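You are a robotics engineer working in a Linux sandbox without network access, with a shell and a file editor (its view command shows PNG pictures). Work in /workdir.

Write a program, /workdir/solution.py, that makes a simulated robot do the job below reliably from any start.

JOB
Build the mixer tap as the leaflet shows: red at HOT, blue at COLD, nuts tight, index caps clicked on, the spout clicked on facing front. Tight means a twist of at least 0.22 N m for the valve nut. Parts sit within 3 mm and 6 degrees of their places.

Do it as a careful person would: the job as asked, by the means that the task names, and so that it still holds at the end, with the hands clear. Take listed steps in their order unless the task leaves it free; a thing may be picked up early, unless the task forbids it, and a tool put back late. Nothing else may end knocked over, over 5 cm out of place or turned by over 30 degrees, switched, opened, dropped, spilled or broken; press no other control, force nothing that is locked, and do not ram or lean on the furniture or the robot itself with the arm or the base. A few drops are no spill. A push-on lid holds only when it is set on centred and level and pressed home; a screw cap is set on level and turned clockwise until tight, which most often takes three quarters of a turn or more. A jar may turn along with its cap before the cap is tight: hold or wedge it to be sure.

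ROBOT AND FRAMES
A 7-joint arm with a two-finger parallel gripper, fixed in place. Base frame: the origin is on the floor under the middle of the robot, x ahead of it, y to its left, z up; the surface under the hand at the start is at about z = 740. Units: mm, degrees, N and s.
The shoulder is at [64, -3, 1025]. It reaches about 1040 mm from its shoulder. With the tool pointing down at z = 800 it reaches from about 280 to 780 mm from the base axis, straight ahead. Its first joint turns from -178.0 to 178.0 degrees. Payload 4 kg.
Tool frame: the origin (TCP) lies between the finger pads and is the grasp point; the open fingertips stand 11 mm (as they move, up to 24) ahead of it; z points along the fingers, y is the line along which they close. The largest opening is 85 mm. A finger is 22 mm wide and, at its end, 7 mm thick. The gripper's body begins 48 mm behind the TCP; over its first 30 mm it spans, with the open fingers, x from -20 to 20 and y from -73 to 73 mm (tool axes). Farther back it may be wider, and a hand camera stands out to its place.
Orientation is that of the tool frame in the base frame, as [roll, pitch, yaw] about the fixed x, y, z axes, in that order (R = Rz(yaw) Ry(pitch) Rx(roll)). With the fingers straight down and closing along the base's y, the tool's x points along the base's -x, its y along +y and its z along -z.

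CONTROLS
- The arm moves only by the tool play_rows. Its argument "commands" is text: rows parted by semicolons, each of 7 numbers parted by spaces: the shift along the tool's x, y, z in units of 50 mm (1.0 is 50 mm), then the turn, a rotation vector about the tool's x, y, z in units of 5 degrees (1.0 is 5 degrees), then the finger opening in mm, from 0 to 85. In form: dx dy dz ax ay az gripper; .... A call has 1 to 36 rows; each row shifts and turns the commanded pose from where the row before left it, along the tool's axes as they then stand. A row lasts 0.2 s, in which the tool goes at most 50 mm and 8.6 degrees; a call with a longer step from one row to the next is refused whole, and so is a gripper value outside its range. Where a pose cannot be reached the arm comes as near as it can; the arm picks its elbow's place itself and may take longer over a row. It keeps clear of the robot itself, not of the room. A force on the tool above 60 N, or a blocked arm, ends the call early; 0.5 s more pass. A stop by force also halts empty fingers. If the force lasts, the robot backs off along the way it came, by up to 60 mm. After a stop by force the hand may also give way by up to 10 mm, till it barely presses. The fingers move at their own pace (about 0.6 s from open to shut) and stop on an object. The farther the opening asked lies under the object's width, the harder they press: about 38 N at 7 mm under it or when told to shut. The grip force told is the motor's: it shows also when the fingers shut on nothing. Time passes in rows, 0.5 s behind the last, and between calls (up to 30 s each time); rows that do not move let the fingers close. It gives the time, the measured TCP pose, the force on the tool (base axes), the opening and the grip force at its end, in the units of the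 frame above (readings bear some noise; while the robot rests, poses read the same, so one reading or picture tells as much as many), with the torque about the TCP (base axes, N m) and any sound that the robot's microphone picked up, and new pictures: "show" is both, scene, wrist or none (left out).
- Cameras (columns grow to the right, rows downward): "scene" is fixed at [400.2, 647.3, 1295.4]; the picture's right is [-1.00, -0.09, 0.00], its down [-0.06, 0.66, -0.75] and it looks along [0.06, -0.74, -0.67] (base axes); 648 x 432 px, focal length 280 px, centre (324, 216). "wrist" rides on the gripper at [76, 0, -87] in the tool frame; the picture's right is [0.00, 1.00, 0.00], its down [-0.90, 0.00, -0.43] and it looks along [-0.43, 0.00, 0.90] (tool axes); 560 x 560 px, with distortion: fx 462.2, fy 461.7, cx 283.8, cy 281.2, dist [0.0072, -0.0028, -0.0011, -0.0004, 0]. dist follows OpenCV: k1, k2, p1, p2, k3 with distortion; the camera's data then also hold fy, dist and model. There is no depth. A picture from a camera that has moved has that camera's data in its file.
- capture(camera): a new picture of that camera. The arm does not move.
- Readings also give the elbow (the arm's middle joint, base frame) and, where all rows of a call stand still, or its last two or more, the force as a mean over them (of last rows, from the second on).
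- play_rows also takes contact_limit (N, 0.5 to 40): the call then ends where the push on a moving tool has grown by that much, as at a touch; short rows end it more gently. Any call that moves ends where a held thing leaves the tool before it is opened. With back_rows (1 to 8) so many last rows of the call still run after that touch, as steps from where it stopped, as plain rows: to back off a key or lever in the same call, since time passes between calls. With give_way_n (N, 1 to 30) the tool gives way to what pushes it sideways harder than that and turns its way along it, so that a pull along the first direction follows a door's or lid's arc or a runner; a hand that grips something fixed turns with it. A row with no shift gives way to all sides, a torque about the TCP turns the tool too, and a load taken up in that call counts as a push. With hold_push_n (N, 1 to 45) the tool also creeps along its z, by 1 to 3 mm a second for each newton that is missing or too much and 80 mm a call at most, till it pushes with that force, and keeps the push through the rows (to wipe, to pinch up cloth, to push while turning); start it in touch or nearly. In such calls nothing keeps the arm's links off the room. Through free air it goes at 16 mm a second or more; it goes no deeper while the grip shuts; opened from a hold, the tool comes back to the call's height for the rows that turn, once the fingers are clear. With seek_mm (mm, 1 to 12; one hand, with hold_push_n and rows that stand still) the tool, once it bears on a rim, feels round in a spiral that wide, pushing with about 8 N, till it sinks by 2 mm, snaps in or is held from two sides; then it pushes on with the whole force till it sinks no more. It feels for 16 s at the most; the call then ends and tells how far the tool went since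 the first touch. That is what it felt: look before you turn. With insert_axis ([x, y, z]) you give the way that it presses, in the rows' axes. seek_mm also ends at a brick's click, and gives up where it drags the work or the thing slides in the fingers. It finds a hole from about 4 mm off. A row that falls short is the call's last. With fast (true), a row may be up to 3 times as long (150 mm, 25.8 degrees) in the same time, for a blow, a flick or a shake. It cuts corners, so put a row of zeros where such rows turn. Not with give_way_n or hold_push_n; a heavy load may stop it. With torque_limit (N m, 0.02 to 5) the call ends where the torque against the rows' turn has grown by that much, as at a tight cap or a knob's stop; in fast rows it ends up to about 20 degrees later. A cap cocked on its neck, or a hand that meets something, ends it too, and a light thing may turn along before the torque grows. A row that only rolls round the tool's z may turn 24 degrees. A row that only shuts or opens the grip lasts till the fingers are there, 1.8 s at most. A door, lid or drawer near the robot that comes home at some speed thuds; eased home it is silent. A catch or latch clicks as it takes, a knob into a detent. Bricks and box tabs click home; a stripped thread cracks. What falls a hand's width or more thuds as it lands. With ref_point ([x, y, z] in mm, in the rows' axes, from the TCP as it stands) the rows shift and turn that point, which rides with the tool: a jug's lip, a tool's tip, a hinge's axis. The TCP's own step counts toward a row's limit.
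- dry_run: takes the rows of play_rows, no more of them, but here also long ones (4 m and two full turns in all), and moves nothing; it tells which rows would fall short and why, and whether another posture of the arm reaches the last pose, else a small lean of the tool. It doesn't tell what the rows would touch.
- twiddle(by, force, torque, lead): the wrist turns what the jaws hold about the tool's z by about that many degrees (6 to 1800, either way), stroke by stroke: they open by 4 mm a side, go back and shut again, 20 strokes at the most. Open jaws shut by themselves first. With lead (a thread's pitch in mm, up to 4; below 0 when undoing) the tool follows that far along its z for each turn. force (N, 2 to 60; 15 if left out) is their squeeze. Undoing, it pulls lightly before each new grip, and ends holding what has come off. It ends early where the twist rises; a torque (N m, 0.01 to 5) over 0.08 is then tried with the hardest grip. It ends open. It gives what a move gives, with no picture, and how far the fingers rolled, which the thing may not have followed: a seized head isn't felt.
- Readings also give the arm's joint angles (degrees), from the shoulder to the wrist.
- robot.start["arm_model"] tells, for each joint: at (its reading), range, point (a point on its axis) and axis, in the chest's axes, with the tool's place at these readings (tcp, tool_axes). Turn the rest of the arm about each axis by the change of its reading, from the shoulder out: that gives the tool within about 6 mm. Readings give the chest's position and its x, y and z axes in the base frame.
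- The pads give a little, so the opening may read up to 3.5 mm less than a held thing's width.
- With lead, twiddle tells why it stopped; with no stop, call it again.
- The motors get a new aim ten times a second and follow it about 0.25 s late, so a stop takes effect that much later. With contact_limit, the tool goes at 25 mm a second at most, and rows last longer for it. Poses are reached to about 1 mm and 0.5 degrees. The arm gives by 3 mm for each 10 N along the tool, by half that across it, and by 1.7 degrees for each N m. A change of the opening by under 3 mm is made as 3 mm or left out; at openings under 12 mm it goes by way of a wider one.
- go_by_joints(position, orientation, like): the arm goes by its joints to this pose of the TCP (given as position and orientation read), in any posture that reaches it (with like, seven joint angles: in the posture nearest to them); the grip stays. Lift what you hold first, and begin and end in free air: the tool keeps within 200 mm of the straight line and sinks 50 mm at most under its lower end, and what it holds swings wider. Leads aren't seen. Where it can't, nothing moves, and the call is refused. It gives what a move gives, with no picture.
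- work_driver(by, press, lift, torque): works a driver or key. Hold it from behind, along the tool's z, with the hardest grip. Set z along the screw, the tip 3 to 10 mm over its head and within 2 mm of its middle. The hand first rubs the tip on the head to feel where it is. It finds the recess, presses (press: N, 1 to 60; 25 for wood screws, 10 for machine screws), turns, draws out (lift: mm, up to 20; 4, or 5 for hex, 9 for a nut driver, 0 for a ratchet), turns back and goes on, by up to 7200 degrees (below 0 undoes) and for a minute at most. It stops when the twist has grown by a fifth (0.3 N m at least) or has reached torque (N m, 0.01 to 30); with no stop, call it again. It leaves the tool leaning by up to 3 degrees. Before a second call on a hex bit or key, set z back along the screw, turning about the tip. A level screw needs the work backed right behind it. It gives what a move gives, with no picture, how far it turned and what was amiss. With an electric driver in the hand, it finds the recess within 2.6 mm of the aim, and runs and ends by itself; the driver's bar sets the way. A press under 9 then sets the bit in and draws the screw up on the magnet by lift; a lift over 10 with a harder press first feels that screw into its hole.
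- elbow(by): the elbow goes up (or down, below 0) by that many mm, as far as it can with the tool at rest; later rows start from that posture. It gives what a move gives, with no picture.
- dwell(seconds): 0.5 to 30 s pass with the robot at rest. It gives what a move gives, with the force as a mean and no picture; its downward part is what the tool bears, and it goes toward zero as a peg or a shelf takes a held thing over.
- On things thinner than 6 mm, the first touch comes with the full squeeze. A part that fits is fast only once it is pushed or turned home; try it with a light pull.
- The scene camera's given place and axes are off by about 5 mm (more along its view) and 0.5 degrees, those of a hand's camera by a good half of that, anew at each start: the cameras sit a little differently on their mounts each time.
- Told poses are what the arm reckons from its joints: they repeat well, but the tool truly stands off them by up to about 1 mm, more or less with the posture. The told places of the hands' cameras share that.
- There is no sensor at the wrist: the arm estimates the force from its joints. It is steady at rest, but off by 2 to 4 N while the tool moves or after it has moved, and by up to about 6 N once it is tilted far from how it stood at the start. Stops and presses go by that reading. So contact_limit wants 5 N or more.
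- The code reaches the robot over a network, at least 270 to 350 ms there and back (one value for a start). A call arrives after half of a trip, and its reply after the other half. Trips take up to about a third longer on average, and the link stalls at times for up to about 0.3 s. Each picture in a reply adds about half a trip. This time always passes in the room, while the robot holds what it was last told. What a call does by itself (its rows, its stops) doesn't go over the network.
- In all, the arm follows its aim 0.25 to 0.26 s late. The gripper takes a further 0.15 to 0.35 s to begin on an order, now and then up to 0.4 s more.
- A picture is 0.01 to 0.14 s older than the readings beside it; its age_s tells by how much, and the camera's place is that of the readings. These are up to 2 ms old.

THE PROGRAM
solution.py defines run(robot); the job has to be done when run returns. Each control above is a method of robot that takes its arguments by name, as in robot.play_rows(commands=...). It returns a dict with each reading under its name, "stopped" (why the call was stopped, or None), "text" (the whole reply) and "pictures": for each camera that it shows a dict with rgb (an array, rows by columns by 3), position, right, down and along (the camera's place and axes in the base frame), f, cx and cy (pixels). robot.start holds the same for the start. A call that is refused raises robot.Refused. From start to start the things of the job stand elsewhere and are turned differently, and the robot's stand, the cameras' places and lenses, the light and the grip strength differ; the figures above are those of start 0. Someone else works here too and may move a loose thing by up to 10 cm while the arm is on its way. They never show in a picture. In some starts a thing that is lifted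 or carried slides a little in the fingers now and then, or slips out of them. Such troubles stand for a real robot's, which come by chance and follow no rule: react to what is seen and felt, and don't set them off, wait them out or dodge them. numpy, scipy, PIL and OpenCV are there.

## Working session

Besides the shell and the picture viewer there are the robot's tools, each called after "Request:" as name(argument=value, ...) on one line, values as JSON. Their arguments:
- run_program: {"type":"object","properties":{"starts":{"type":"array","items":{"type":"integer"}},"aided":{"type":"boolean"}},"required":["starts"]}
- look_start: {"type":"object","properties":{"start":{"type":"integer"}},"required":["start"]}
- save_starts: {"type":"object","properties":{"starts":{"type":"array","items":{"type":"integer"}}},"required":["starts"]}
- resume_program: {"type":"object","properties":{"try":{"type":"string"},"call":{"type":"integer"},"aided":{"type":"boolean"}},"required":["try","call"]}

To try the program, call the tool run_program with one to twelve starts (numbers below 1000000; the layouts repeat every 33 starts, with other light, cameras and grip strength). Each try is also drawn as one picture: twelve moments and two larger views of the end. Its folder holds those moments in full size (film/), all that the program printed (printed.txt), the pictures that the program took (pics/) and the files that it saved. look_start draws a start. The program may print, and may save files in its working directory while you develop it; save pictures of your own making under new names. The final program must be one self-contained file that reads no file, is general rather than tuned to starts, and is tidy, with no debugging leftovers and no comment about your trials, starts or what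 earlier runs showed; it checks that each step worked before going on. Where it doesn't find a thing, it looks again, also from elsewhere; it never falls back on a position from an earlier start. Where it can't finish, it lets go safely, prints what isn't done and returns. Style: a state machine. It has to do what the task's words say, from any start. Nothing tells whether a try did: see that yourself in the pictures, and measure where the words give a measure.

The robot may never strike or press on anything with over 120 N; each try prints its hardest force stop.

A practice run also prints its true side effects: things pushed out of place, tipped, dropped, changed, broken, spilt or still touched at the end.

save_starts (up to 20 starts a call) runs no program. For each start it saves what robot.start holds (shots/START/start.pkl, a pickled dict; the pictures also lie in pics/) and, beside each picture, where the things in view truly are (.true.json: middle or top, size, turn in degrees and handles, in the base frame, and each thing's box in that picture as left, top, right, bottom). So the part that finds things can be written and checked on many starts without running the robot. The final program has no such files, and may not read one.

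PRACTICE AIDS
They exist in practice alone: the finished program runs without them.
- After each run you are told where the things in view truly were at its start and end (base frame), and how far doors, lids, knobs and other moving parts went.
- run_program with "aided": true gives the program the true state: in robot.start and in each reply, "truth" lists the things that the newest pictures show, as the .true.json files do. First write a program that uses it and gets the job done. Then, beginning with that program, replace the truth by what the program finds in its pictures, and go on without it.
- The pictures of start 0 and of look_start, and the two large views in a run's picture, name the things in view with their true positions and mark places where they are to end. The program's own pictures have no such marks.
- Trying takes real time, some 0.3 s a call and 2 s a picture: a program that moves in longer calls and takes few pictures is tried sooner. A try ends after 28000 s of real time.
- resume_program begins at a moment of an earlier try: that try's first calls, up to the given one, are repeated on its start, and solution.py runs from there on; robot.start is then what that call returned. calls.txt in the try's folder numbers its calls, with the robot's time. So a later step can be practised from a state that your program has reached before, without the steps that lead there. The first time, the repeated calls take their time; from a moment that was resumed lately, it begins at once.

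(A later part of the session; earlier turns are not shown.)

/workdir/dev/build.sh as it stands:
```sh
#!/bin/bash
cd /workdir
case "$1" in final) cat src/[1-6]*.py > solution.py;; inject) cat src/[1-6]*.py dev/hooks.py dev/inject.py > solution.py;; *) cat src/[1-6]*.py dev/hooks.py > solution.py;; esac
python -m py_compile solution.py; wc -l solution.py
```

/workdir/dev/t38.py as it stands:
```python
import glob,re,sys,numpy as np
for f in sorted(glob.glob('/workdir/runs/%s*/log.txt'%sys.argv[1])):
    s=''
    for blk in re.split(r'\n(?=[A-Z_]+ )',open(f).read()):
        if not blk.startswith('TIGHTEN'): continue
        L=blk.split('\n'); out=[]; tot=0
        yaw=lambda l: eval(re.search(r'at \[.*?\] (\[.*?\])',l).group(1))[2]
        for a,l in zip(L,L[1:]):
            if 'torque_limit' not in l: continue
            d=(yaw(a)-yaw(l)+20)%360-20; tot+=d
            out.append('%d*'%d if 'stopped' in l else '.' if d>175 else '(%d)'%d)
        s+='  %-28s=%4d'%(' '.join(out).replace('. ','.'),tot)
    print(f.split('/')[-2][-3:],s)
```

```bash
cd /workdir && dev/build.sh && cat dev/s2.sh && cat dev/hooks.py
```

```text
2159 solution.py
#!/bin/bash
for d in /workdir/runs/$1*; do echo "== $(basename $d)"; grep -hE "^(COUNT_SETBACK|Traceback)|seek_mm|out of reach, a" $d/log.txt | sed 's/COUNT_SETBACK //; s/it cannot be fitted from where it lies, at a tilt of/@/; s/ degrees//; s/it was let go/DROP/; s/it slipped out of the fingers/SLIP/; s/.*seek_mm.: \([0-9]*\).*/SEEK \1/; s/.*out of reach, a.*/SHORT/; s/\(valve\|index\|cross\|bearing\) \(nut\|shroud\|cap\|handle\|ring\)/\2/; s/ middle//' | cut -c1-90 | uniq -c | awk '{if($1==1)$1=""; $1=$1; printf "%s |", $0}'; echo; done


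# ---- development only: logging
import pickle, sys, time, traceback
LOG = open('log.txt', 'w'); SHOTS = []; DEV = dict(extra=True, state='')
def dlog(*a):
    print(*a, file=LOG); LOG.flush()
_print = print
def print(*a, **k):
    if k: _print(*a, **k)
    elif str(a[0]).startswith(('Not done', 'The tap', 'CRASH', 'calls')): DEV.setdefault('said', []).append(' '.join(map(str, a)))
def r1(x): return np.round(np.asarray(x, float), 1).tolist()
class Spy:
    def __init__(s, robot):
        s.r = robot; s.start = robot.start; s.Refused = robot.Refused; s.n = 0; s.job = None; s.T = {}
    def __getattr__(s, name):
        def call(**k):
            try: r = getattr(s.r, name)(**k)
            except s.r.Refused as e:
                dlog('REFUSED', name, e); raise
            s.n += 1
            if name == 'capture':
                j = s.job; pic = r['pictures'][k['camera']]
                SHOTS.append(dict(n=s.n, state=DEV['state'], step=13 - len(j.todo), pic={a: (cv2.imencode('.jpg', b, [1, 98])[1] if a == 'rgb' else b) for a, b in pic.items()}, cam=k['camera'], pose=j.hand.pose, gap=j.hand.gap, mount=j.mount, tap=j.world.tap and (j.world.tap.place, j.world.tap.yaw), truth=r.get('truth'), hold=j.hold and (j.hold.lean, j.hold.foot)))
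                s.truth = r.get('truth') or []
                for t in s.truth:
                    old = s.T.setdefault(t['name'], [])
                    if not any(np.linalg.norm(np.subtract(o['centre'], t['centre'])) < 1.5 and abs(o['tilt'] - t['tilt']) < 3 for o in old):
                        if len(j.todo) < 13 or DEV['state'] not in ('seek_tap', 'survey', 'calibrate'): dlog('      TRUE', t['name'], t['centre'], 'yaw', t['yaw'], 'tilt', t['tilt'], t['foot_top_z'])
                        old.append(t)
                dlog('   #%d capture %d' % (s.n, len(SHOTS) - 1))
            else:
                extra = [l for l in r['text'].split('\n') if not l.startswith(('time', 'position', 'orientation', 'ft_force', 'wrist_torque', 'finger_gap', 'grasp_force', 'joint', 'elbow', 'chest', 'mean force'))]
                dlog('   #%d %s t%.0f' % (s.n, name[:4], r['time']), {a: b for a, b in k.items() if a not in ('commands', 'like', 'position', 'orientation')} or '', 'aim', r1(s.job.hand.aim[0]) if name == 'play_rows' else r1(k.get('position', 0)), 'at', r['position'], r['orientation'], 'F', r['ft_force'], 'T', r['wrist_torque'], 'g', r['finger_gap'], 'q3 %.0f' % r['joint angles'][2], ' | '.join(extra)[:300].replace("the force on the tool changed by as much as was asked; the commanded pose now lies on the row's line, as far along as the tool got", 'TOUCH'))
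            return r
        return call
def spy_state(name):
    f = getattr(Job, name)
    def g(self, *a):
        DEV['state'] = name
        dlog(name.upper(), self.todo[0][0].name + ' ' + self.todo[0][1] if self.todo else '', *a, *(['part', r1(self.part.place), 'yaw %.0f' % self.part.yaw, 'lean', self.access.hold.lean, 'head %.0f' % self.access.heading] if name in ('approach', 'grasp') else []))
        if DEV['extra'] and name in ('carry', 'fit'):
            self.hand.play([self.hand.aim] * 1); self.robot.capture(camera='wrist')
            t = min([t for t in self.robot.truth if t['name'].endswith(self.kind.name)], key=lambda t: apart(t['centre'], self.foot()), default=None)
            if t and self.kind is not SPOUT:
                R = about_z(bearing(self.hand.pose[1][:, 0]))
                dlog('   INHAND', name, self.kind.name, r1((np.array(t['centre']) - self.foot() - UP * t['size'][2] / 2) @ R), 'tilt', t['tilt'], 'gap', self.hand.gap)
        if name == 'calibrate' or name == 'choose' and len(self.todo) == 13: dlog('   tap', r1(self.world.tap.place), round(self.world.tap.yaw, 2), r1(self.mount), [(p.kind.name, r1(p.place[:2]), round(p.score, 2)) for p in self.world.loose])
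        if DEV['extra'] and name in ('setback',) and isinstance(a[0], Dropped):
            self.robot.capture(camera='wrist'); self.robot.capture(camera='scene')
        if name == 'setback' and not isinstance(a[0], (Dropped, Trouble)): dlog('Traceback', repr(a[0]), traceback.format_exception(a[0])[-3:])
        if name in ('aim', 'advance') and self.kind in (HANDLE, SPOUT): dlog('   twist %.1f' % self.world.twist(self.part))
        if name == 'pick_up': dlog('   fallen', r1(self.part.waist), 'axis', np.round(self.part.axes[:, 2], 2).tolist(), 'S %.2f' % self.part.score)
        if name == 'examine': dlog('   suspects', [(r1(p.waist), round(p.tilt), round(float(p.score), 2)) for p in self.suspects])
        if name == 'set_down': dlog('   hold lean', self.hold.lean, r1(self.hold.foot), self.hold.tilts())
        if name == 'carry' and 'inject' in globals(): inject(self)
        if name == 'fit' and 'inject' in globals(): inject_fit(self)
        return f(self, *a)
    setattr(Job, name, g)
for _n in [n for n, f in list(vars(Job).items()) if callable(f) and n not in ('__init__', 'run', 'guarded', 'travel', 'look', 'look_down', 'foot', 'look_closely', 'look_at_stand', 'seek_stand', 'count_in', 'push_home', 'close_on', 'retreat', 'let_off', 'reach_for', 'within_reach')]: spy_state(_n)
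def run(robot):
    spy = Spy(robot); job = spy.job = Job(spy); DEV['extra'] = 'truth' in robot.start; t0 = time.time()
    try: job.run()
    except Exception: traceback.print_exc(file=LOG); print('CRASH', traceback.format_exc()[-300:])
    finally:
        LOG.flush(); pickle.dump(SHOTS, open('shots.pkl', 'wb')); print('calls', spy.n, 'sim', job.hand.reading['time'], 'real', round(time.time() - t0)); _print(DEV['said'][0], len(DEV['said']) - 1, DEV['said'][-1])
```

Request:
run_program(starts=[339,340,341,342,343,344,345,346,347,348])

```text
start 339: the program ran to its end; ended at 2201 s after 815 calls; force stops 0; side effects: none; picture: runs/050_start339/film.png
truly, at the start (base frame, mm): red valve middle [380.0, 408.0, 771.0], turned 80.0 degrees; valve shroud middle [592.0, 426.0, 753.0], turned 84.0 degrees; cross handle middle [415.0, 323.0, 750.0], turned 45.0 degrees; blue valve middle [456.0, -24.0, 771.0], turned -45.0 degrees; valve shroud middle [417.0, 72.0, 753.0], turned -1.0 degrees; cross handle middle [665.0, -205.0, 750.0], turned 12.0 degrees; bearing ring middle [666.0, 208.0, 744.0], turned 85.0 degrees; spout collar middle [776.0, -155.0, 747.0], turned -91.0 degrees; valve nut middle [591.0, 295.0, 748.0], turned -108.0 degrees; red index cap middle [368.0, 190.0, 747.0], turned -74.0 degrees; valve nut middle [599.0, -134.0, 748.0], turned -92.0 degrees; blue index cap middle [401.0, -89.0, 747.0], turned -70.0 degrees; swan neck spout middle [675.0, 4.0, 838.0], turned 180.0 degrees
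truly, at the end (base frame, mm): valve shroud middle [550.0, 160.0, 813.0], turned 76.0 degrees; cross handle middle [550.0, 160.0, 836.0], turned 90.0 degrees; valve shroud middle [550.0, -20.0, 813.0], turned -42.0 degrees; cross handle middle [550.0, -20.0, 836.0], turned 180.0 degrees; spout collar middle [549.0, 70.0, 815.0], turned -23.0 degrees; red index cap middle [551.0, 160.0, 855.0], turned -88.0 degrees; blue index cap middle [550.0, -21.0, 855.0], turned -62.0 degrees; swan neck spout middle [491.0, 70.0, 908.0], turned -90.0 degrees
calls 814 sim 2200.3 real 1614 0 calls 814 sim 2200.3 real 1614

start 340: the program ran to its end; ended at 1179 s after 460 calls; force stops 0; side effects: none; picture: runs/050_start340/film.png
truly, at the start (base frame, mm): red valve middle [678.0, -173.0, 771.0], turned -65.0 degrees; valve shroud middle [443.0, 212.0, 753.0], turned 152.0 degrees; cross handle middle [373.0, 85.0, 750.0], turned 49.0 degrees; blue valve middle [359.0, -42.0, 771.0], turned 120.0 degrees; valve shroud middle [753.0, -340.0, 753.0], turned -156.0 degrees; cross handle middle [651.0, -287.0, 750.0], turned -48.0 degrees; bearing ring middle [604.0, 342.0, 744.0], turned 175.0 degrees; spout collar middle [418.0, -342.0, 747.0], turned 129.0 degrees; valve nut middle [575.0, 234.0, 748.0], turned -165.0 degrees; red index cap middle [501.0, 317.0, 747.0], turned -2.0 degrees; valve nut middle [477.0, -185.0, 748.0], turned -111.0 degrees; blue index cap middle [392.0, -133.0, 747.0], turned -79.0 degrees; swan neck spout middle [675.0, -46.0, 838.0], turned 180.0 degrees
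truly, at the end (base frame, mm): valve shroud middle [550.0, 110.0, 813.0], turned 156.0 degrees; cross handle middle [551.0, 110.0, 836.0], turned 90.0 degrees; valve shroud middle [551.0, -70.0, 813.0], turned -113.0 degrees; cross handle middle [550.0, -70.0, 836.0], turned -89.0 degrees; spout collar middle [550.0, 20.0, 815.0], turned -133.0 degrees; red index cap middle [550.0, 110.0, 855.0], turned -25.0 degrees; blue index cap middle [550.0, -70.0, 855.0], turned -66.0 degrees; swan neck spout middle [491.0, 19.0, 908.0], turned -90.0 degrees; leaflet middle [759.0, 271.0, 873.0], turned -92.0 degrees
calls 460 sim 1178.6 real 891 0 calls 460 sim 1178.6 real 891

start 341: the program ran to its end; ended at 1979 s after 739 calls; force stops 0; side effects: none; picture: runs/050_start341/film.png
truly, at the start (base frame, mm): red valve middle [683.0, 215.0, 771.0], turned -24.0 degrees; valve shroud middle [718.0, 394.0, 753.0], turned -2.0 degrees; cross handle middle [397.0, 43.0, 750.0], turned 159.0 degrees; blue valve middle [447.0, 116.0, 771.0], turned -157.0 degrees; valve shroud middle [789.0, 14.0, 753.0], turned -122.0 degrees; cross handle middle [494.0, -104.0, 750.0], turned 116.0 degrees; bearing ring middle [601.0, 434.0, 744.0], turned 79.0 degrees; spout collar middle [677.0, -271.0, 747.0], turned -59.0 degrees; valve nut middle [646.0, 281.0, 748.0], turned -104.0 degrees; red index cap middle [524.0, 337.0, 747.0], turned -85.0 degrees; valve nut middle [608.0, -154.0, 748.0], turned 159.0 degrees; blue index cap middle [563.0, -240.0, 747.0], turned 115.0 degrees; swan neck spout middle [725.0, 4.0, 838.0], turned 180.0 degrees
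truly, at the end (base frame, mm): valve shroud middle [600.0, 159.0, 813.0], turned 2.0 degrees; cross handle middle [600.0, 159.0, 836.0], turned 180.0 degrees; valve shroud middle [601.0, -21.0, 813.0], turned -103.0 degrees; cross handle middle [600.0, -21.0, 836.0], turned 90.0 degrees; spout collar middle [600.0, 69.0, 815.0], turned 17.0 degrees; red index cap middle [600.0, 159.0, 855.0], turned -104.0 degrees; blue index cap middle [600.0, -21.0, 855.0], turned 139.0 degrees; swan neck spout middle [541.0, 70.0, 908.0], turned -90.0 degrees
calls 739 sim 1978.8 real 1446 0 calls 739 sim 1978.8 real 1446

start 342: the program ran to its end; ended at 1172 s after 458 calls; force stops 0; side effects: none; picture: runs/050_start342/film.png
truly, at the start (base frame, mm): red valve middle [569.0, 397.0, 771.0], turned 126.0 degrees; valve shroud middle [601.0, 301.0, 753.0], turned 101.0 degrees; cross handle middle [388.0, 363.0, 750.0], turned 32.0 degrees; blue valve middle [424.0, 20.0, 771.0], turned -72.0 degrees; valve shroud middle [320.0, -64.0, 753.0], turned 148.0 degrees; cross handle middle [738.0, -215.0, 750.0], turned 41.0 degrees; bearing ring middle [415.0, 75.0, 744.0], turned 27.0 degrees; spout collar middle [475.0, -328.0, 747.0], turned -122.0 degrees; valve nut middle [549.0, 221.0, 748.0], turned -115.0 degrees; red index cap middle [380.0, 184.0, 747.0], turned -120.0 degrees; valve nut middle [424.0, -121.0, 748.0], turned 43.0 degrees; blue index cap middle [424.0, -195.0, 747.0], turned -88.0 degrees; swan neck spout middle [675.0, -46.0, 838.0], turned 180.0 degrees
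truly, at the end (base frame, mm): valve shroud middle [551.0, 110.0, 813.0], turned 104.0 degrees; cross handle middle [550.0, 110.0, 836.0], turned 0.0 degrees; valve shroud middle [549.0, -69.0, 813.0], turned 130.0 degrees; cross handle middle [550.0, -70.0, 836.0], turned 0.0 degrees; spout collar middle [550.0, 20.0, 815.0], turned -126.0 degrees; red index cap middle [551.0, 110.0, 855.0], turned -141.0 degrees; blue index cap middle [550.0, -70.0, 855.0], turned -68.0 degrees; swan neck spout middle [491.0, 20.0, 908.0], turned -90.0 degrees
calls 458 sim 1171.5 real 903 0 calls 458 sim 1171.5 real 903

start 343: the program ran to its end; ended at 1615 s after 601 calls; force stops 0; side effects: none; picture: runs/050_start343/film.png
truly, at the start (base frame, mm): red valve middle [697.0, -103.0, 771.0], turned -102.0 degrees; valve shroud middle [497.0, -24.0, 753.0], turned 23.0 degrees; cross handle middle [761.0, 54.0, 750.0], turned 4.0 degrees; blue valve middle [436.0, -377.0, 771.0], turned 129.0 degrees; valve shroud middle [452.0, -236.0, 753.0], turned -63.0 degrees; cross handle middle [688.0, -535.0, 750.0], turned -164.0 degrees; bearing ring middle [769.0, 150.0, 744.0], turned 6.0 degrees; spout collar middle [786.0, -572.0, 747.0], turned -68.0 degrees; valve nut middle [622.0, -14.0, 748.0], turned -126.0 degrees; red index cap middle [662.0, 71.0, 747.0], turned -65.0 degrees; valve nut middle [519.0, -463.0, 748.0], turned 20.0 degrees; blue index cap middle [619.0, -436.0, 747.0], turned 37.0 degrees; swan neck spout middle [725.0, -296.0, 838.0], turned -180.0 degrees
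truly, at the end (base frame, mm): valve shroud middle [601.0, -140.0, 813.0], turned -2.0 degrees; cross handle middle [600.0, -139.0, 836.0], turned 0.0 degrees; valve shroud middle [601.0, -320.0, 813.0], turned -63.0 degrees; cross handle middle [600.0, -320.0, 836.0], turned 90.0 degrees; spout collar middle [600.0, -230.0, 815.0], turned -24.0 degrees; red index cap middle [600.0, -140.0, 855.0], turned -87.0 degrees; blue index cap middle [600.0, -319.0, 855.0], turned 44.0 degrees; swan neck spout middle [541.0, -230.0, 908.0], turned -90.0 degrees
calls 601 sim 1614.6 real 1193 0 calls 601 sim 1614.6 real 1193

start 344: the program ran to its end; ended at 1348 s after 519 calls; force stops 0; side effects: none; picture: runs/050_start344/film.png
truly, at the start (base frame, mm): red valve middle [730.0, -13.0, 771.0], turned 60.0 degrees; valve shroud middle [461.0, 236.0, 753.0], turned 126.0 degrees; cross handle middle [513.0, 100.0, 750.0], turned -70.0 degrees; blue valve middle [495.0, -109.0, 771.0], turned -52.0 degrees; valve shroud middle [547.0, -490.0, 753.0], turned 149.0 degrees; cross handle middle [475.0, -276.0, 750.0], turned -38.0 degrees; bearing ring middle [620.0, 248.0, 744.0], turned 46.0 degrees; spout collar middle [660.0, -355.0, 747.0], turned 20.0 degrees; valve nut middle [713.0, 168.0, 748.0], turned 114.0 degrees; red index cap middle [431.0, 72.0, 747.0], turned -59.0 degrees; valve nut middle [594.0, -280.0, 748.0], turned -120.0 degrees; blue index cap middle [583.0, -368.0, 747.0], turned -99.0 degrees; swan neck spout middle [725.0, -146.0, 838.0], turned -180.0 degrees
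truly, at the end (base frame, mm): valve shroud middle [600.0, 11.0, 813.0], turned 126.0 degrees; cross handle middle [600.0, 11.0, 836.0], turned 0.0 degrees; valve shroud middle [601.0, -170.0, 813.0], turned 164.0 degrees; cross handle middle [599.0, -169.0, 836.0], turned -90.0 degrees; spout collar middle [601.0, -80.0, 815.0], turned -9.0 degrees; red index cap middle [600.0, 10.0, 855.0], turned -68.0 degrees; blue index cap middle [600.0, -170.0, 855.0], turned -82.0 degrees; swan neck spout middle [541.0, -80.0, 908.0], turned -90.0 degrees
calls 519 sim 1347.3 real 1037 0 calls 519 sim 1347.3 real 1037

start 345: the program ran to its end; ended at 1608 s after 587 calls; force stops 0; side effects: none; picture: runs/050_start345/film.png
truly, at the start (base frame, mm): red valve middle [678.0, 310.0, 771.0], turned -96.0 degrees; valve shroud middle [790.0, 146.0, 753.0], turned 146.0 degrees; cross handle middle [603.0, 296.0, 750.0], turned 109.0 degrees; blue valve middle [505.0, -45.0, 771.0], turned -42.0 degrees; valve shroud middle [486.0, -156.0, 753.0], turned 28.0 degrees; cross handle middle [592.0, -370.0, 750.0], turned 63.0 degrees; bearing ring middle [767.0, 39.0, 744.0], turned -157.0 degrees; spout collar middle [912.0, -224.0, 747.0], turned 156.0 degrees; valve nut middle [649.0, 167.0, 748.0], turned -77.0 degrees; red index cap middle [583.0, 178.0, 747.0], turned -111.0 degrees; valve nut middle [689.0, -256.0, 748.0], turned -148.0 degrees; swan neck spout middle [775.0, -96.0, 838.0], turned -180.0 degrees
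truly, at the end (base frame, mm): valve shroud middle [650.0, 59.0, 813.0], turned -20.0 degrees; cross handle middle [651.0, 59.0, 836.0], turned 90.0 degrees; valve shroud middle [649.0, -121.0, 813.0], turned 16.0 degrees; cross handle middle [650.0, -121.0, 836.0], turned 90.0 degrees; spout collar middle [650.0, -31.0, 815.0], turned 90.0 degrees; red index cap middle [650.0, 60.0, 855.0], turned -124.0 degrees; blue index cap middle [650.0, -120.0, 855.0], turned -58.0 degrees; swan neck spout middle [591.0, -30.0, 908.0], turned -90.0 degrees
calls 585 sim 1608.3 real 1212 0 calls 585 sim 1608.3 real 1212

start 346: the program ran to its end; ended at 1380 s after 528 calls; force stops 0; side effects: none; picture: runs/050_start346/film.png
truly, at the start (base frame, mm): red valve middle [517.0, 289.0, 771.0], turned -18.0 degrees; valve shroud middle [728.0, 250.0, 753.0], turned -132.0 degrees; cross handle middle [714.0, 339.0, 750.0], turned -79.0 degrees; blue valve middle [864.0, -112.0, 771.0], turned 75.0 degrees; valve shroud middle [417.0, -86.0, 753.0], turned 61.0 degrees; cross handle middle [472.0, 128.0, 750.0], turned -40.0 degrees; bearing ring middle [749.0, 153.0, 744.0], turned -82.0 degrees; spout collar middle [717.0, -308.0, 747.0], turned 27.0 degrees; valve nut middle [600.0, 303.0, 748.0], turned 52.0 degrees; red index cap middle [474.0, 231.0, 747.0], turned -171.0 degrees; valve nut middle [493.0, -171.0, 748.0], turned -79.0 degrees; blue index cap middle [580.0, -158.0, 747.0], turned -85.0 degrees; swan neck spout middle [725.0, 4.0, 838.0], turned 180.0 degrees
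truly, at the end (base frame, mm): valve shroud middle [600.0, 160.0, 813.0], turned -118.0 degrees; cross handle middle [600.0, 160.0, 836.0], turned -90.0 degrees; valve shroud middle [600.0, -19.0, 813.0], turned 46.0 degrees; cross handle middle [600.0, -20.0, 836.0], turned -179.0 degrees; spout collar middle [601.0, 70.0, 815.0], turned 102.0 degrees; red index cap middle [600.0, 160.0, 855.0], turned 177.0 degrees; blue index cap middle [600.0, -20.0, 855.0], turned -70.0 degrees; swan neck spout middle [541.0, 70.0, 908.0], turned -90.0 degrees
calls 528 sim 1379.3 real 1073 0 calls 528 sim 1379.3 real 1073

start 347: the program ran to its end; ended at 1854 s after 693 calls; force stops 0; side effects: none; picture: runs/050_start347/film.png
truly, at the start (base frame, mm): red valve middle [481.0, -88.0, 771.0], turned -162.0 degrees; valve shroud middle [441.0, -25.0, 753.0], turned 11.0 degrees; cross handle middle [556.0, 319.0, 750.0], turned 142.0 degrees; blue valve middle [650.0, -365.0, 771.0], turned 145.0 degrees; valve shroud middle [827.0, -99.0, 753.0], turned 120.0 degrees; cross handle middle [418.0, -352.0, 750.0], turned 84.0 degrees; bearing ring middle [712.0, 44.0, 744.0], turned -176.0 degrees; spout collar middle [439.0, -212.0, 747.0], turned 57.0 degrees; valve nut middle [662.0, 169.0, 748.0], turned -112.0 degrees; red index cap middle [568.0, 167.0, 747.0], turned 8.0 degrees; valve nut middle [678.0, -244.0, 748.0], turned -50.0 degrees; blue index cap middle [506.0, -240.0, 747.0], turned -58.0 degrees; swan neck spout middle [725.0, -96.0, 838.0], turned 180.0 degrees
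truly, at the end (base frame, mm): valve shroud middle [599.0, 60.0, 813.0], turned 47.0 degrees; cross handle middle [600.0, 60.0, 836.0], turned 180.0 degrees; valve shroud middle [600.0, -120.0, 813.0], turned 153.0 degrees; cross handle middle [600.0, -120.0, 836.0], turned 0.0 degrees; spout collar middle [599.0, -30.0, 815.0], turned 30.0 degrees; red index cap middle [600.0, 60.0, 856.0], turned -50.0 degrees; blue index cap middle [600.0, -120.0, 855.0], turned -38.0 degrees; swan neck spout middle [541.0, -30.0, 908.0], turned -90.0 degrees
calls 693 sim 1853.8 real 1376 0 calls 693 sim 1853.8 real 1376

start 348: the program ran to its end; ended at 1215 s after 467 calls; force stops 0; side effects: none; picture: runs/050_start348/film.png
truly, at the start (base frame, mm): red valve middle [568.0, 157.0, 771.0], turned 127.0 degrees; valve shroud middle [716.0, 87.0, 753.0], turned 94.0 degrees; cross handle middle [663.0, 278.0, 750.0], turned -48.0 degrees; blue valve middle [457.0, 37.0, 771.0], turned 175.0 degrees; valve shroud middle [808.0, -307.0, 753.0], turned 166.0 degrees; cross handle middle [660.0, -346.0, 750.0], turned 166.0 degrees; bearing ring middle [759.0, 349.0, 744.0], turned 172.0 degrees; spout collar middle [439.0, -298.0, 747.0], turned 145.0 degrees; valve nut middle [725.0, 171.0, 748.0], turned -108.0 degrees; red index cap middle [454.0, 174.0, 747.0], turned -101.0 degrees; valve nut middle [632.0, -257.0, 748.0], turned -110.0 degrees; blue index cap middle [523.0, -300.0, 747.0], turned -54.0 degrees; swan neck spout middle [725.0, -96.0, 838.0], turned 180.0 degrees
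truly, at the end (base frame, mm): valve shroud middle [600.0, 59.0, 813.0], turned 119.0 degrees; cross handle middle [600.0, 59.0, 836.0], turned 0.0 degrees; valve shroud middle [601.0, -120.0, 813.0], turned -158.0 degrees; cross handle middle [600.0, -120.0, 836.0], turned 180.0 degrees; spout collar middle [600.0, -31.0, 815.0], turned 128.0 degrees; red index cap middle [600.0, 59.0, 855.0], turned -118.0 degrees; blue index cap middle [600.0, -120.0, 855.0], turned -34.0 degrees; swan neck spout middle [541.0, -30.0, 908.0], turned -90.0 degrees
calls 467 sim 1215.2 real 963 0 calls 467 sim 1215.2 real 963
```

```bash
cd /workdir && dev/s2.sh 050 | paste - - && python dev/t38.py 050 2>&1 | tail -25; ls runs/050_start339; cat runs/050_start339/printed.txt | tail -20
```

```text
== 050_start339	 blue valve cold SLIP |2 blue valve cold @ 90 | nut hot the fingers closed to 0 mm, not on it | handle cold SLIP |2 handle cold @ 180 | ring SLIP | SEEK 5 |
== 050_start340	
== 050_start341	 red valve hot SLIP | red valve hot @ 90 | shroud cold SLIP | shroud cold @ 0 | shroud cold the hand was stopped on its way | shroud cold @ 0 | shroud cold SLIP |
== 050_start342	
== 050_start343	 handle cold @ 0 | handle cold SLIP | handle cold @ 180 |
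== 050_start344	 nut hot SLIP |
== 050_start345	 SEEK 5 | shroud hot SLIP | shroud hot @ 180 | shroud hot @ 94 |
== 050_start346	 SEEK 5 | shroud hot the fingers closed to 0 mm, not on it |
== 050_start347	 shroud cold SLIP | shroud cold @ 7 | handle cold SLIP | handle cold @ 12 | ring the fingers closed to 0 mm, not on it |
== 050_start348	
339   .160* ...98* 124*           =1102  ...35* ...4* 7*             =1128
340   ......17* 21*               =1120  .......18* 18*              =1297
341   ......26* 0*                =1108  ......26* 6*                =1114
342   ......30* 5*                =1115  ......19* 1*                =1100
343   ......17* 15*               =1113  ......32* 6*                =1122
344   ....118* .78* 29*           =1127  ......22* 32*               =1136
345   ......21* 1*                =1103  ......10* 15*               =1108
346   .80* ....133* 19*           =1134  ......24* 64*               =1170
347   ......32* 1*                =1114  ......48* 82*               =1212
348   ......52* 1*                =1134  ......67* 2*                =1151
calls.txt
film
film.png
log.txt
pics
printed.txt
shots.pkl
solution.py
calls 814 sim 2200.3 real 1614 0 calls 814 sim 2200.3 real 1614
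```

View /workdir/runs/050_start339/film.png

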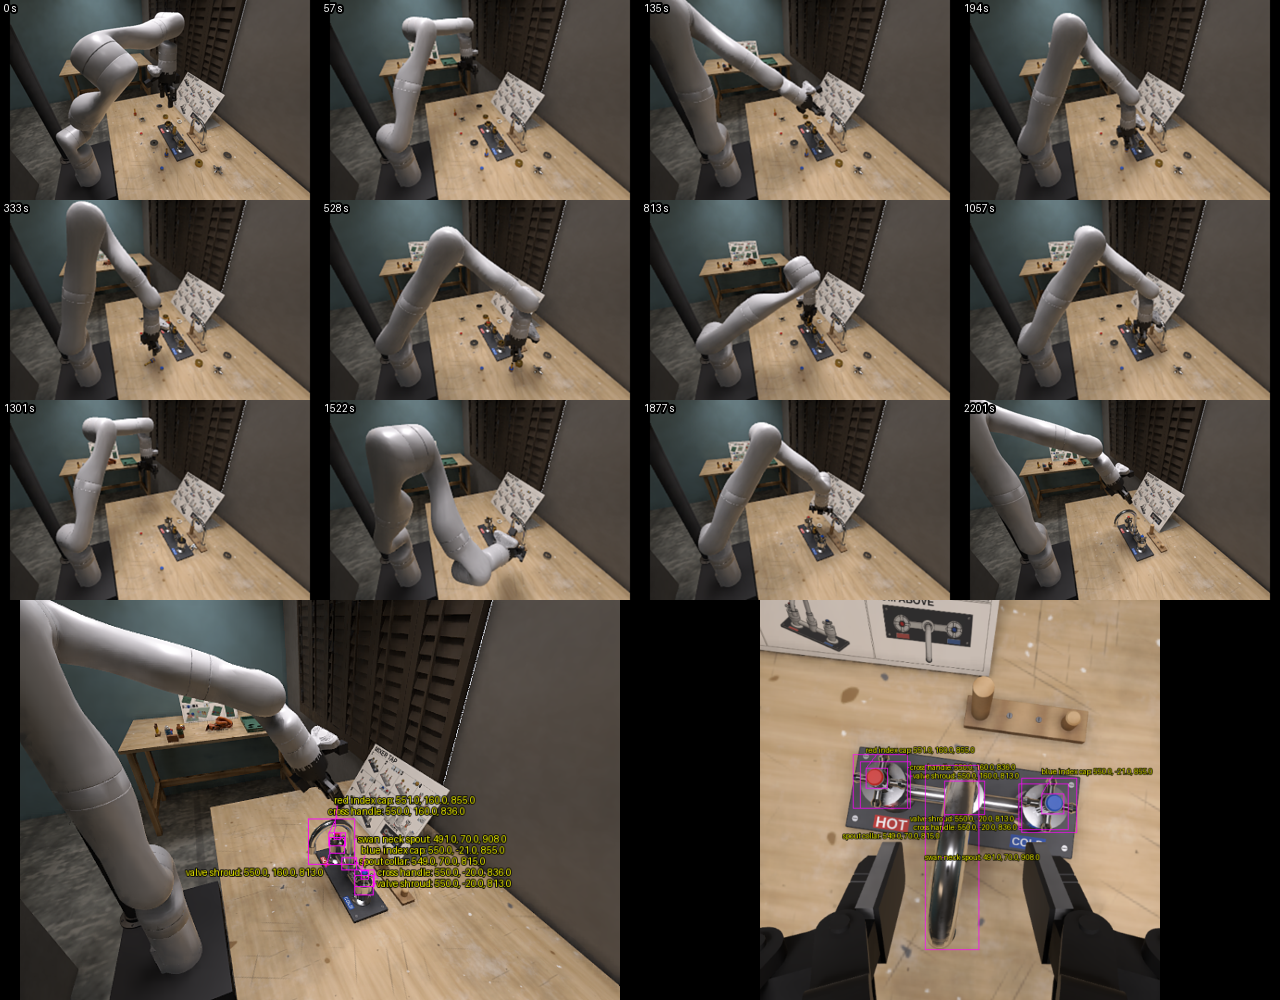

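```bash
cd /workdir && grep -n -B25 -A12 "stopped on its way" runs/050_start341/log.txt | cut -c1-230 | head -70
```

```text
464-   #390 go_b t981  aim [770.7, -44.8, 1087.6] at [771.2, -44.2, 1087.3] [-179.8, -34.3, -3.7] F [-2.2, -0.8, -0.3] T [0.22, -0.1, 0.02] g 85.1 q3 0 
465-   #391 go_b t984  aim [388.3, -464.8, 1069.7] at [387.4, -464.5, 1069.4] [-179.6, -34.6, -54.9] F [-2.7, 0.2, -0.8] T [-0.06, 0.07, -0.11] g 85.1 q3 1 
466-   #392 capture 77
467-   #393 go_b t987  aim [594.2, -478.8, 1069.7] at [594.5, -479.0, 1069.2] [179.8, -34.5, -41.9] F [-4.3, -0.4, -0.2] T [0.1, -0.12, 0.04] g 85.1 q3 -1 
468-   #394 capture 78
469-EXAMINE valve shroud cold
470-   suspects [([809.0, 61.5, 753.0], 0, 0.13), ([808.6, 61.9, 753.0], 0, 0.0)]
471-   #395 play t1008  aim [594.2, -478.8, 1069.7] at [594.2, -478.8, 1069.5] [179.9, -34.6, -41.9] F [-3.5, -2.1, 0.2] T [0.23, -0.02, 0.15] g 85.1 q3 -1 
472-   #396 go_b t1015  aim [733.6, 137.8, 945.0] at [733.7, 138.2, 944.7] [-179.6, -58.3, -45.7] F [-2.8, -1.3, -0.3] T [0.0, 0.01, 0.12] g 85.1 q3 2 
473-   #397 play t1020 {'contact_limit': 14.0} aim [733.6, 137.8, 945.0] at [733.7, 137.6, 859.2] [-179.6, -58.3, -45.6] F [-2.6, -0.4, 0.4] T [-0.02, 0.16, -0.07] g 85.1 q3 4 
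474-   #398 capture 79
475-   #399 play t1028 {'contact_limit': 14.0} aim [733.6, 137.8, 858.9] at [733.5, 137.7, 1005.3] [-179.5, -58.3, -45.7] F [-2.6, -0.7, -3.1] T [-0.33, -0.18, 0.03] g 85.1 q3 2 
476-   #400 go_b t1033  aim [740.6, 60.5, 942.8] at [740.5, 60.0, 942.5] [160.8, -14.2, -5.0] F [-2.8, 0.5, -0.2] T [0.01, -0.24, -0.01] g 85.1 q3 1 
477-   #401 go_b t1038  aim [797.9, 50.5, 990.0] at [797.8, 50.5, 990.0] [-179.9, -19.5, 44.4] F [-2.3, 0.2, -1.0] T [0.06, -0.08, -0.14] g 85.1 q3 -2 
478-   #402 play t1042 {'contact_limit': 14.0} aim [797.9, 50.5, 990.0] at [798.5, 50.9, 901.6] [-179.9, -19.4, 44.4] F [-1.1, -0.4, 2.1] T [0.07, 0.11, 0.05] g 85.1 q3 -2 
479-   #403 capture 80
480-   #404 go_b t1047  aim [777.8, 58.9, 980.0] at [778.0, 59.5, 980.1] [179.9, -25.4, 4.6] F [-1.1, -0.9, -1.5] T [0.29, -0.11, 0.07] g 85.1 q3 0 
481-   #405 capture 81
482-COUNT_SETBACK valve shroud cold it cannot be fitted from where it lies, at a tilt of 0 degrees
483-PICK_UP valve shroud cold
484-   fallen [808.8, 61.6, 753.5] axis [0.0, 0.0, 1.0] S 0.18
485-DRAG valve shroud cold
486-   #406 play t1055  aim [777.8, 58.9, 980.0] at [778.0, 59.3, 979.8] [179.9, -25.3, 4.7] F [-1.1, -0.9, -1.3] T [0.29, -0.1, 0.08] g 0.0 q3 0 
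487-   #407 go_b t1060  aim [797.5, 45.6, 915.0] at [797.6, 45.8, 916.1] [-162.0, 8.3, -53.9] F [-1.6, 0.7, -0.1] T [-0.02, -0.1, -0.01] g 0.0 q3 1 
488-   #408 play t1063 {'contact_limit': 14.0} aim [797.5, 45.6, 915.0] at [797.8, 46.1, 875.8] [-162.7, 8.2, -53.9] F [-0.4, 0.1, -0.4] T [0.07, -0.18, -0.11] g 0.0 q3 1 stopped in row 7: TOUCH
489:SETBACK valve shroud cold the hand was stopped on its way
490:COUNT_SETBACK valve shroud cold the hand was stopped on its way
491-WITHDRAW valve shroud cold
492-   #409 play t1065  aim [797.5, 45.6, 875.8] at [797.1, 45.5, 876.0] [-161.9, 8.2, -53.9] F [0.8, -1.4, 1.1] T [0.19, 0.01, 0.15] g 14.1 q3 1 
493-   #410 play t1068  aim [797.5, 45.6, 875.8] at [788.7, 31.0, 922.1] [-161.8, 8.5, -53.9] F [-1.5, 0.1, 0.8] T [0.09, -0.12, -0.09] g 14.1 q3 0 
494-SEARCH valve shroud cold
495-   #411 play t1070  aim [789.0, 30.8, 922.8] at [788.7, 30.8, 921.5] [-161.8, 8.5, -53.9] F [-1.3, 0.1, 0.9] T [0.1, -0.09, -0.07] g 85.1 q3 0 
496-   #412 play t1072 {'contact_limit': 14.0} aim [789.0, 30.8, 922.8] at [788.9, 30.8, 959.0] [-161.8, 8.5, -54.0] F [-0.2, -1.6, -2.0] T [0.48, -0.06, 0.07] g 85.1 q3 1 
497-   #413 go_b t1076  aim [450.3, 374.7, 1078.8] at [449.9, 375.2, 1079.3] [179.9, -25.3, 44.0] F [0.0, -0.5, -0.9] T [0.35, 0.06, -0.01] g 85.1 q3 -2 
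498-   #414 capture 82
499-   #415 go_b t1079  aim [442.6, 164.1, 1078.8] at [442.7, 163.8, 1078.7] [179.8, -25.4, 23.3] F [-2.4, -0.5, -0.3] T [0.11, -0.13, -0.08] g 85.1 q3 5 
500-   #416 capture 83
501-   #417 go_b t1082  aim [456.5, -42.1, 1080.0] at [456.7, -42.5, 1079.8] [-179.9, -22.1, -6.2] F [-1.6, 0.7, 0.2] T [-0.08, 0.09, -0.22] g 85.1 q3 4 
502-   #418 capture 84
```

```bash
cd /workdir && cat src/50_plan.py
```

```text
# ---------------------------------------------------------------- choosing poses and paths

LOOK_BACK = 75.0        # the hand looks at a part from this far behind the grasp
LEANS = (0, 2, 5, -5, 8, -10, 12, -15, 16, 20, 25, 30, 35, 40, 45, 50)
HANDLE_LEAN = 16        # at more than this the pads ride up on a handle's arms
LEAST_ROOM = 3.0
HANDY = 500.0           # distance from the shoulder at which the hand can lean every way
LOW_LEANS = (-41, 63)   # the hand's range of lean with the fingertips on the bench
SITES = [(x, y, 0) for x in range(-170, 191, 40) for y in range(-340, 341, 40)]
SLIDES = (-20, 20, -45, 45)
DRAGS = [about_z(angle) @ [length, 0, 0] for length in (30, 55, 80) for angle in range(0, 360, 15)]
# Where a fallen part may come between the pads, best first: how far up from their tips and how far off their middle.
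BITES = [(9, 0), (6, 0), (3, 0), (6, 7), (6, -7), (3, 7), (3, -7), (1, 0), (-1, 0)]
IN_PLACE = np.zeros(3), np.eye(3)


@dataclass
class Hold:
    """How a part sits in the hand: its foot in the tool frame, and how the hand leans and heads while it is upright.

    The spout may also be held by its arch, where the tube has bent by some angle.
    """
    kind: Kind
    lean: float
    foot: np.ndarray
    spin: float = 0.0
    bend: float = 0.0

    @classmethod
    def planned(cls, kind, lean):
        """The lowest corner of the fingertips stays at the kind's height, whatever the lean."""
        up = attitude(0, lean).T @ UP
        if kind is SPOUT:
            return cls(kind, lean, -kind.tips * up)
        back = 0 if kind is HANDLE else np.clip(lean / 3, -6, 6)
        on_axis = np.array([-back, 0, fingertip(kind.width)])
        return cls(kind, lean, on_axis - (kind.tips + (PAD_WIDTH / 2 - abs(back)) * abs(up[0])) * up)

    def pose(self, foot, heading):
        """The hand's pose that has the part standing upright on this foot."""
        rotation = attitude(heading, self.lean)
        return foot - rotation @ self.foot, rotation

    def tilts(self):
        """The tilts at which the hand can set the part on the bench, the least first.

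        One that cannot stand on its edge is let go a little past that, to tip onto its foot.
        """
        edge = 78 if self.kind is HANDLE else 90
        tilts = (edge, -edge) if self.kind is SPOUT else (0, edge, -edge, 180)
        return [tilt for tilt in tilts if LOW_LEANS[0] <= wrap(self.lean - tilt) <= LOW_LEANS[1]]

    def spheres(self):
        """The part as spheres in the tool frame, also where it would hang if it slid."""
        blocks = part_blocks(self.kind) + [column(0, 0, self.kind.shape[0][0], 0, -self.kind.slack)]
        beads = np.array([(x, y, z, radius) for x, y, radius, foot, top, *_ in blocks
                          for z in np.linspace(foot + min(radius, 12), max(top - radius, foot + 12), 4)], float)
        to_tool = about_x(-self.bend) @ attitude(self.spin, self.lean)
        return np.column_stack([self.foot + beads[:, :3] @ to_tool, beads[:, 3]])


@dataclass
class Access:
    """A way to a part: the hold, the hand's heading, and how far before or behind the part it comes down."""
    cost: float
    hold: Hold
    heading: float
    slide: np.ndarray


def backed(pose, distance):
    return pose[0] - distance * pose[1][:, 2], pose[1]


def lifted(pose, distance):
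    return pose[0] + distance * UP, pose[1]


def balls(points, radius):
    return np.column_stack([points, np.full(len(points), radius)])


def crowding(room):
    """The cost of passing something this closely."""
    return 300 / np.clip(room, 0.5, 25)


def open_for(kind):
    return max(kind.width + 14, 30)


class Planner:
    """Chooses poses that the arm reaches and paths that keep clear of what stands on the bench."""

    def __init__(self, arm, world):
        self.arm, self.world = arm, world
        self.floor = BENCH      # ways across that are higher than this are tried first
        self.misses = []        # poses in which a grip has failed

    def reaches(self, *poses):
        return all(self.arm.joints(pose) is not None for pose in poses)

    def doubt(self, pose):
        """The cost of a grip that is like those which failed."""
        return 300 * sum(apart3(pose, miss) < 20 and angle_between(pose, miss) < 20 for miss in self.misses)

    @staticmethod
    def sees(pose, point, blocks):
        """Whether no block hides a point from the hand's camera."""
        camera = pose[0] + pose[1] @ CAMERA_AT
        sight = np.linspace(camera, point + 30 * unit(camera - point), 16)
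        return clearance([IN_PLACE], balls(sight, 9), blocks) > 0

    def view(self, target, distance, slant=0.0, heading=None):
        """A free pose whose camera looks at the target, as nearly `slant` degrees from straight down as it can."""
        heading = self.arm.azimuth(target) if heading is None else heading
        spheres, blocks = hand_spheres(85), self.world.blocks()
        for angle in sorted(range(-21, 45, 3), key=lambda angle: abs(angle - slant - 0.5)):
            rotation = attitude(heading, CAMERA_LEAN + angle)
            pose = target - distance * attitude(heading, angle)[:, 2] - rotation @ CAMERA_AT, rotation
            if self.reaches(pose) and clearance([pose], spheres, blocks) > 20:
                return pose
        return None

    def headings(self, hold, thing):
        """The headings from which a part can be gripped: a handle between its arms, the spout across its arch."""
        if thing.kind is SPOUT:
            return [thing.yaw + hold.spin]
        if thing.kind is HANDLE:
            return thing.yaw + np.arange(45, 360, 90)
        return self.arm.azimuth(thing.place) + np.arange(-130, 131, 6.5)

    def gate(self, pose, slide):
        """Where the hand comes down before it slides to a pose."""
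        return self.arm.eased((pose[0] + slide + 6 * UP, pose[1])) if slide.any() else pose

    def ends(self, access, place):
        """The poses on a way in: where the hand looks from, its gate, and where it grips."""
        pose = access.hold.pose(place, access.heading)
        gate = self.gate(pose, access.slide) or pose
        return self.arm.eased(backed(gate, LOOK_BACK)), gate, pose

    def access(self, hold, thing, slides=(0,), rise=0.0):
        """The best way for the open hand to a part and up again, or None. It can rise so far without leaning."""
        spheres, blocks = hand_spheres(open_for(hold.kind)), self.world.around(thing)
        arch = thing.blocks(part_blocks(SPOUT)[3:]) if thing.kind is SPOUT else None
        best = None
        for heading in self.headings(hold, thing):
            pose = hold.pose(thing.place, heading)
            most = clearance([pose], spheres, blocks) if self.reaches(pose, lifted(pose, rise)) else -np.inf
            aside = abs(wrap(heading - self.arm.azimuth(thing.place)))
            for length in slides if most >= LEAST_ROOM else ():
                slide = about_z(heading) @ [length, 0, 0]
                cost = 0.6 * abs(hold.lean) + 0.03 * aside + 0.3 * abs(length) + self.doubt(pose)
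                if best and best.cost < cost + crowding(most):
                    continue
                gate = self.gate(pose, slide)
                look, high = (gate and self.arm.eased(move(gate, LOOK_BACK)) for move in (backed, lifted))
                if not (look and high):
                    continue
                room = clearance(line(gate, pose, 10) + line(gate, look, 12) + line(gate, high, 12), spheres, blocks)
                if arch is not None:
                    room = min(room, clearance(line(look, pose, 10), spheres, arch))
                cost += crowding(room) + 30 * (not self.sees(look, thing.place + hold.kind.height * UP, blocks))
                if room >= LEAST_ROOM and (not best or cost < best.cost):
                    best = Access(cost, hold, heading, slide)
        return best

    def hover(self, kind, station):
        """Where a part's foot is before it is lowered onto its place."""
        return self.world.station(station, self.world.top(station) + max(16, kind.slack + 8))

    def placing(self, hold, station):
        """The best way to set a held part on its place, or None. A spout that was picked up may go on askew."""
        seated = self.world.seated(hold.kind, station)
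        rise = self.hover(hold.kind, station)[2] - seated.place[2]
        twists = (0, -25, 25) if hold.kind is SPOUT and abs(hold.lean) > max(LEANS) else (0,)
        ways = (self.access(hold, Thing(seated.place, seated.yaw + twist, hold.kind), rise=rise) for twist in twists)
        return next(filter(None, ways), None)

    def grasp(self, part, station=None):
        """The best grasp on a part, from which it can also be fitted at the station if one is given; or None.

        Where something overhangs the part, the hand comes down before or behind it and slides in.
        """
        best = None
        for slides in ((0,), SLIDES):
            for lean in (lean for lean in LEANS if part.kind is not HANDLE or lean <= HANDLE_LEAN):
                if best and best.cost < 0.6 * abs(lean) + 17 + 20 * (slides is SLIDES):
                    break
                taking = self.access(Hold.planned(part.kind, lean), part, slides)
                if (taking and (not best or taking.cost < best.cost)
                        and (not station or self.placing(taking.hold, station))):
                    best = taking
        return best

    @staticmethod
    def grips(part):
        """The grips on a fallen part in which the hand points well down: lean, spin, bend, place and rotation."""
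        spout = part.kind is SPOUT
        level = bearing(part.axes[2]) if part.tilt % 180 > 5 else 0
        spins = {SPOUT: (0, 180), HANDLE: (0, 90, 180, 270)}.get(part.kind, level + np.arange(0, 360, 15))
        for bend, spin, lean in itertools.product(range(0, 181 if spout else 1, 30), spins, range(-180, 180, 3)):
            rotation = part.axes @ about_x(-bend) @ attitude(spin, lean)
            if (rotation[2, 2] < -np.cos(np.radians(LOW_LEANS[1])) and abs(rotation[2, 1]) < 0.45 + 0.2 * spout
                    and (not spout or 50 <= abs(lean) <= 130)):
                yield lean, spin * spout, bend, part.foot + part.axes @ on_arch(bend) if bend else part.waist, rotation

    def strokes(self, hold, part):
        """How often a part has yet to be picked up, after this hold, before it is the right way up.

        The spout is fitted straight away if it lay flat, so that its pose in the hand is well known.
        """
        if part.kind is SPOUT and not hold.bend and abs(part.axes[2, 0]) > 0.999 and self.placing(hold, "middle"):
            return 0
        return min((round(abs(tilt) / 90) for tilt in hold.tilts()), default=9)

    def pick(self, part):
        """The grip on a fallen part that does most to right it: the strokes left, the hold and the pose; or None."""
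        kind, best = part.kind, None
        blocks = np.vstack([self.world.blocks(), column(0, 0, 1500, BENCH)])
        shut, opened = hand_spheres(kind.girth), hand_spheres(kind.girth + 14)
        for lean, spin, bend, place, rotation in self.grips(part):
            flank = np.outer(np.linspace(-1, 1, 9), attitude(spin, lean)[2]) * kind.shape[0][1] / 2
            for depth, aside in BITES:
                pose = place + rotation @ [aside, 0, depth - fingertip(kind.girth)], rotation
                back = self.reaches(pose) and self.arm.eased(backed(pose, LOOK_BACK))
                if not back:
                    break
                on_pads = np.mean((np.abs(flank[:, 0] - aside) < PAD_WIDTH / 2 - 1) & (flank[:, 2] < depth - 1))
                if on_pads < 0.3 or clearance([pose], shut, blocks) < 1.8:
                    continue
                room = clearance(line(back, pose, 15) + [lifted(pose, 20)], opened, blocks[:-1])
                if room < 1.5:
                    continue
                hold = Hold(kind, lean, rotation.T @ (part.foot - pose[0]), spin, bend)
                cost = crowding(room) - 6 * depth + 3 * abs(aside) + 60 * abs(rotation[2, 1]) + 20 * rotation[2, 2]
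                cost += sum(0.25 * abs(wrap(lean - tilt) - 10) for tilt in hold.tilts()[:1]) + self.doubt(pose)
                if not best or cost < best[0]:
                    strokes = self.strokes(hold, part)
                    cost += strokes * (40 if kind is SPOUT else 1000)
                    if strokes < 9 and (not best or cost < best[0]):
                        best = cost, strokes, hold, pose
                break
        return best and best[1:]

    def nips(self, part):
        """The poses in which the fingers hold a part end to end, if it lies on its side."""
        length, spheres = part.kind.height, hand_spheres(part.kind.height)
        middle = part.foot + length / 2 * part.axes[:, 2]
        rotations = [attitude(bearing(part.axes[:, 2]) + side, lean)
                     for lean in (0, 15, -15, 30, -30, 45) for side in (90, -90)]
        poses = [(middle + r @ [aside, 0, depth - fingertip(length)], r)
                 for depth, aside in BITES[:7] for r in rotations]
        return [pose for pose in poses if abs(part.tilt - 90) < 20 and part.kind not in (HANDLE, SPOUT)
                and clearance([pose], spheres, np.array([column(0, 0, 1500, BENCH)])) > 1.8]

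    def presses(self, part):
        """The poses in which the shut fingertips rest on a part's top."""
        top = at_height(part.waist, max(spot[2] for spot in part.spots if apart(spot, part.waist) < 26))
        slants = [turn(about_z(side) @ [slant, 0, 0]) for slant in (0, 10, 20, 30, 40, 50)
                  for side in range(0, 360 if slant else 1, 30)]
        return [(top - r @ [*np.clip(-30 * r[2, :2], [-9, -5], [9, 5]), fingertip(0)], r) for slant in slants
                for r in (slant @ attitude(self.arm.azimuth(top) + aside) for aside in range(-150, 151, 30))]

    def drag(self, part):
        """How the fingers can draw a part into the open: their opening, their pose on it and the shift; or None."""
        blocks, spots = self.world.blocks(), balls(part.spots, 0)
        least = min(clearance([IN_PLACE], spots, blocks), 3) - 1

        def openness(shift):
            place = part.waist + shift
            funnel = np.array([(*(place + height * UP), 22 + 0.3 * height) for height in range(10, 250, 25)])
            beyond = abs(apart(place, self.arm.shoulder) - HANDY) - 200
            return clearance([IN_PLACE], funnel, blocks) - max(beyond, 0) - 0.1 * np.linalg.norm(shift)

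        shifts = [shift for shift in sorted(DRAGS, key=openness, reverse=True)
                  if clearance(line(IN_PLACE, (shift, np.eye(3)), 5), spots, blocks) >= least]
        for opening, poses, sink in ((part.kind.height + 12, self.nips(part), 0), (0, self.presses(part), 6)):
            spheres = hand_spheres(opening)
            poses = [pose for pose in poses if self.reaches(pose, backed(pose, 50))
                     and clearance(line(backed(pose, 50), lifted(pose, -sink), 10), spheres, blocks) > 1.5]
            for shift, pose in itertools.product(shifts, poses[:40]):
                end = pose[0] + shift, pose[1]
                path = line(pose, end, 8) + line(end, backed(end, 50), 10)
                if self.reaches(end, path[-1]) and clearance(path, spheres, blocks) > 1.5:
                    return opening, pose, shift
        return None

    def site(self, hold, near, station):
        """A free place to set a held part down, from which it can be taken further: its rest and the hand's pose."""
        kind, blocks = hold.kind, self.world.blocks()
        spheres = np.vstack([hand_spheres(kind.girth + 14), hold.spheres()])
        spots = sorted(self.world.tap.point(SITES),
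                       key=lambda spot: apart(spot, near) + 1.5 * abs(apart(spot, self.arm.shoulder) - HANDY))
        for tilt, spot, aside in itertools.product(hold.tilts(), spots, (0, 45, -45, 90, -90)):
            heading = self.arm.azimuth(spot) + aside
            axes = about_z(heading) @ about_y(tilt) @ about_z(-hold.spin) @ about_x(hold.bend)
            rest = Fallen(kind, np.zeros(3), axes)
            rest.foot = spot - at_height(rest.waist, rest.spots[:, 2].min())
            rotation = attitude(heading, hold.lean - tilt)
            pose = rest.foot - rotation @ hold.foot, rotation
            poses = [pose, lifted(pose, 50), backed(pose, 50)]
            if not self.reaches(*poses) or clearance(poses, spheres, blocks) < 25:
                continue
            if tilt == 0 and self.grasp(Thing(spot, heading, kind), station):
                return rest, pose
            again = tilt and self.pick(rest)
            if again and (again[0] < round(abs(tilt) / 90) or kind is HANDLE and tilt != 180):
                return rest, pose
        raise Trouble("there is no free place to set it down")

    def route(self, start, joints, goal, spheres, straight=False):
        """The lowest clear way: straight up to one pose, across to another, straight down.

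        The way across is that of the joints or, if asked for and the joints can follow, a straight one.
        Returns its poses and, unless it is straight, the joint angles at its end.
        """
        arm, blocks = self.arm, self.world.blocks()
        lofty = np.vstack([blocks, column(0, 0, 1500, BENCH + RED_VALVE.height)])
        least = min(3, clearance([start, goal], spheres, blocks) - 1)
        heights = sorted(BENCH + np.r_[0, 100:420:15, 420:661:30], key=lambda height: max(self.floor - height, 0))

        def raised(pose, height):
            """The pose at this height, or as near to it as the arm reaches."""
            rises = np.arange(height - pose[0][2], 1, -30)
            return next(filter(None, (arm.eased(lifted(pose, rise)) for rise in rises)), pose)

        for least, height in itertools.product((least, least - 15), heights):
            up, down = raised(start, height), raised(goal, height)
            across, ending = [up] + line(up, down, 6, 2.5), None
            if not (straight and self.reaches(*across) and np.abs(arm.joints(up) - joints).max() < 70
                    and np.abs(np.diff([arm.joints(pose) for pose in across], axis=0)).max() < 12):
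                ending = arm.joints(down, arm.joints(goal))
                across = arm.swing(up, joints if up is start else arm.joints(up, joints), down, ending)
            if (clearance(across, spheres, lofty) >= 14
                    and clearance(line(start, up, 12) + line(down, goal, 12), spheres, blocks) >= least):
                return across, ending
        raise Trouble("there is no clear way for the hand")

    def nut_stroke(self, foot):
        """The heading at which a clockwise stroke on a nut begins, and the stroke's length."""
        hold, spheres = Hold.planned(NUT, 0), hand_spheres(NUT.width + 12)
        blocks = self.world.around(Thing(foot, 0, NUT))
        offsets = np.arange(135, -136, -15)
        poses = [hold.pose(foot, self.arm.azimuth(foot) + offset) for offset in offsets]
        free = [self.reaches(pose, lifted(pose, 60)) and clearance([pose], spheres, blocks) > 6 for pose in poses]
        runs = [(n, -abs(offsets[i] + offsets[i + n]), i) for n in range(3, 13) for i in range(len(offsets) - n)
                if all(free[i:i + n + 1])]
        if not runs:
            raise Trouble("there is no room to turn the nut")
        n, _, first = max(runs)
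        return self.arm.azimuth(foot) + offsets[first], 15 * n
```

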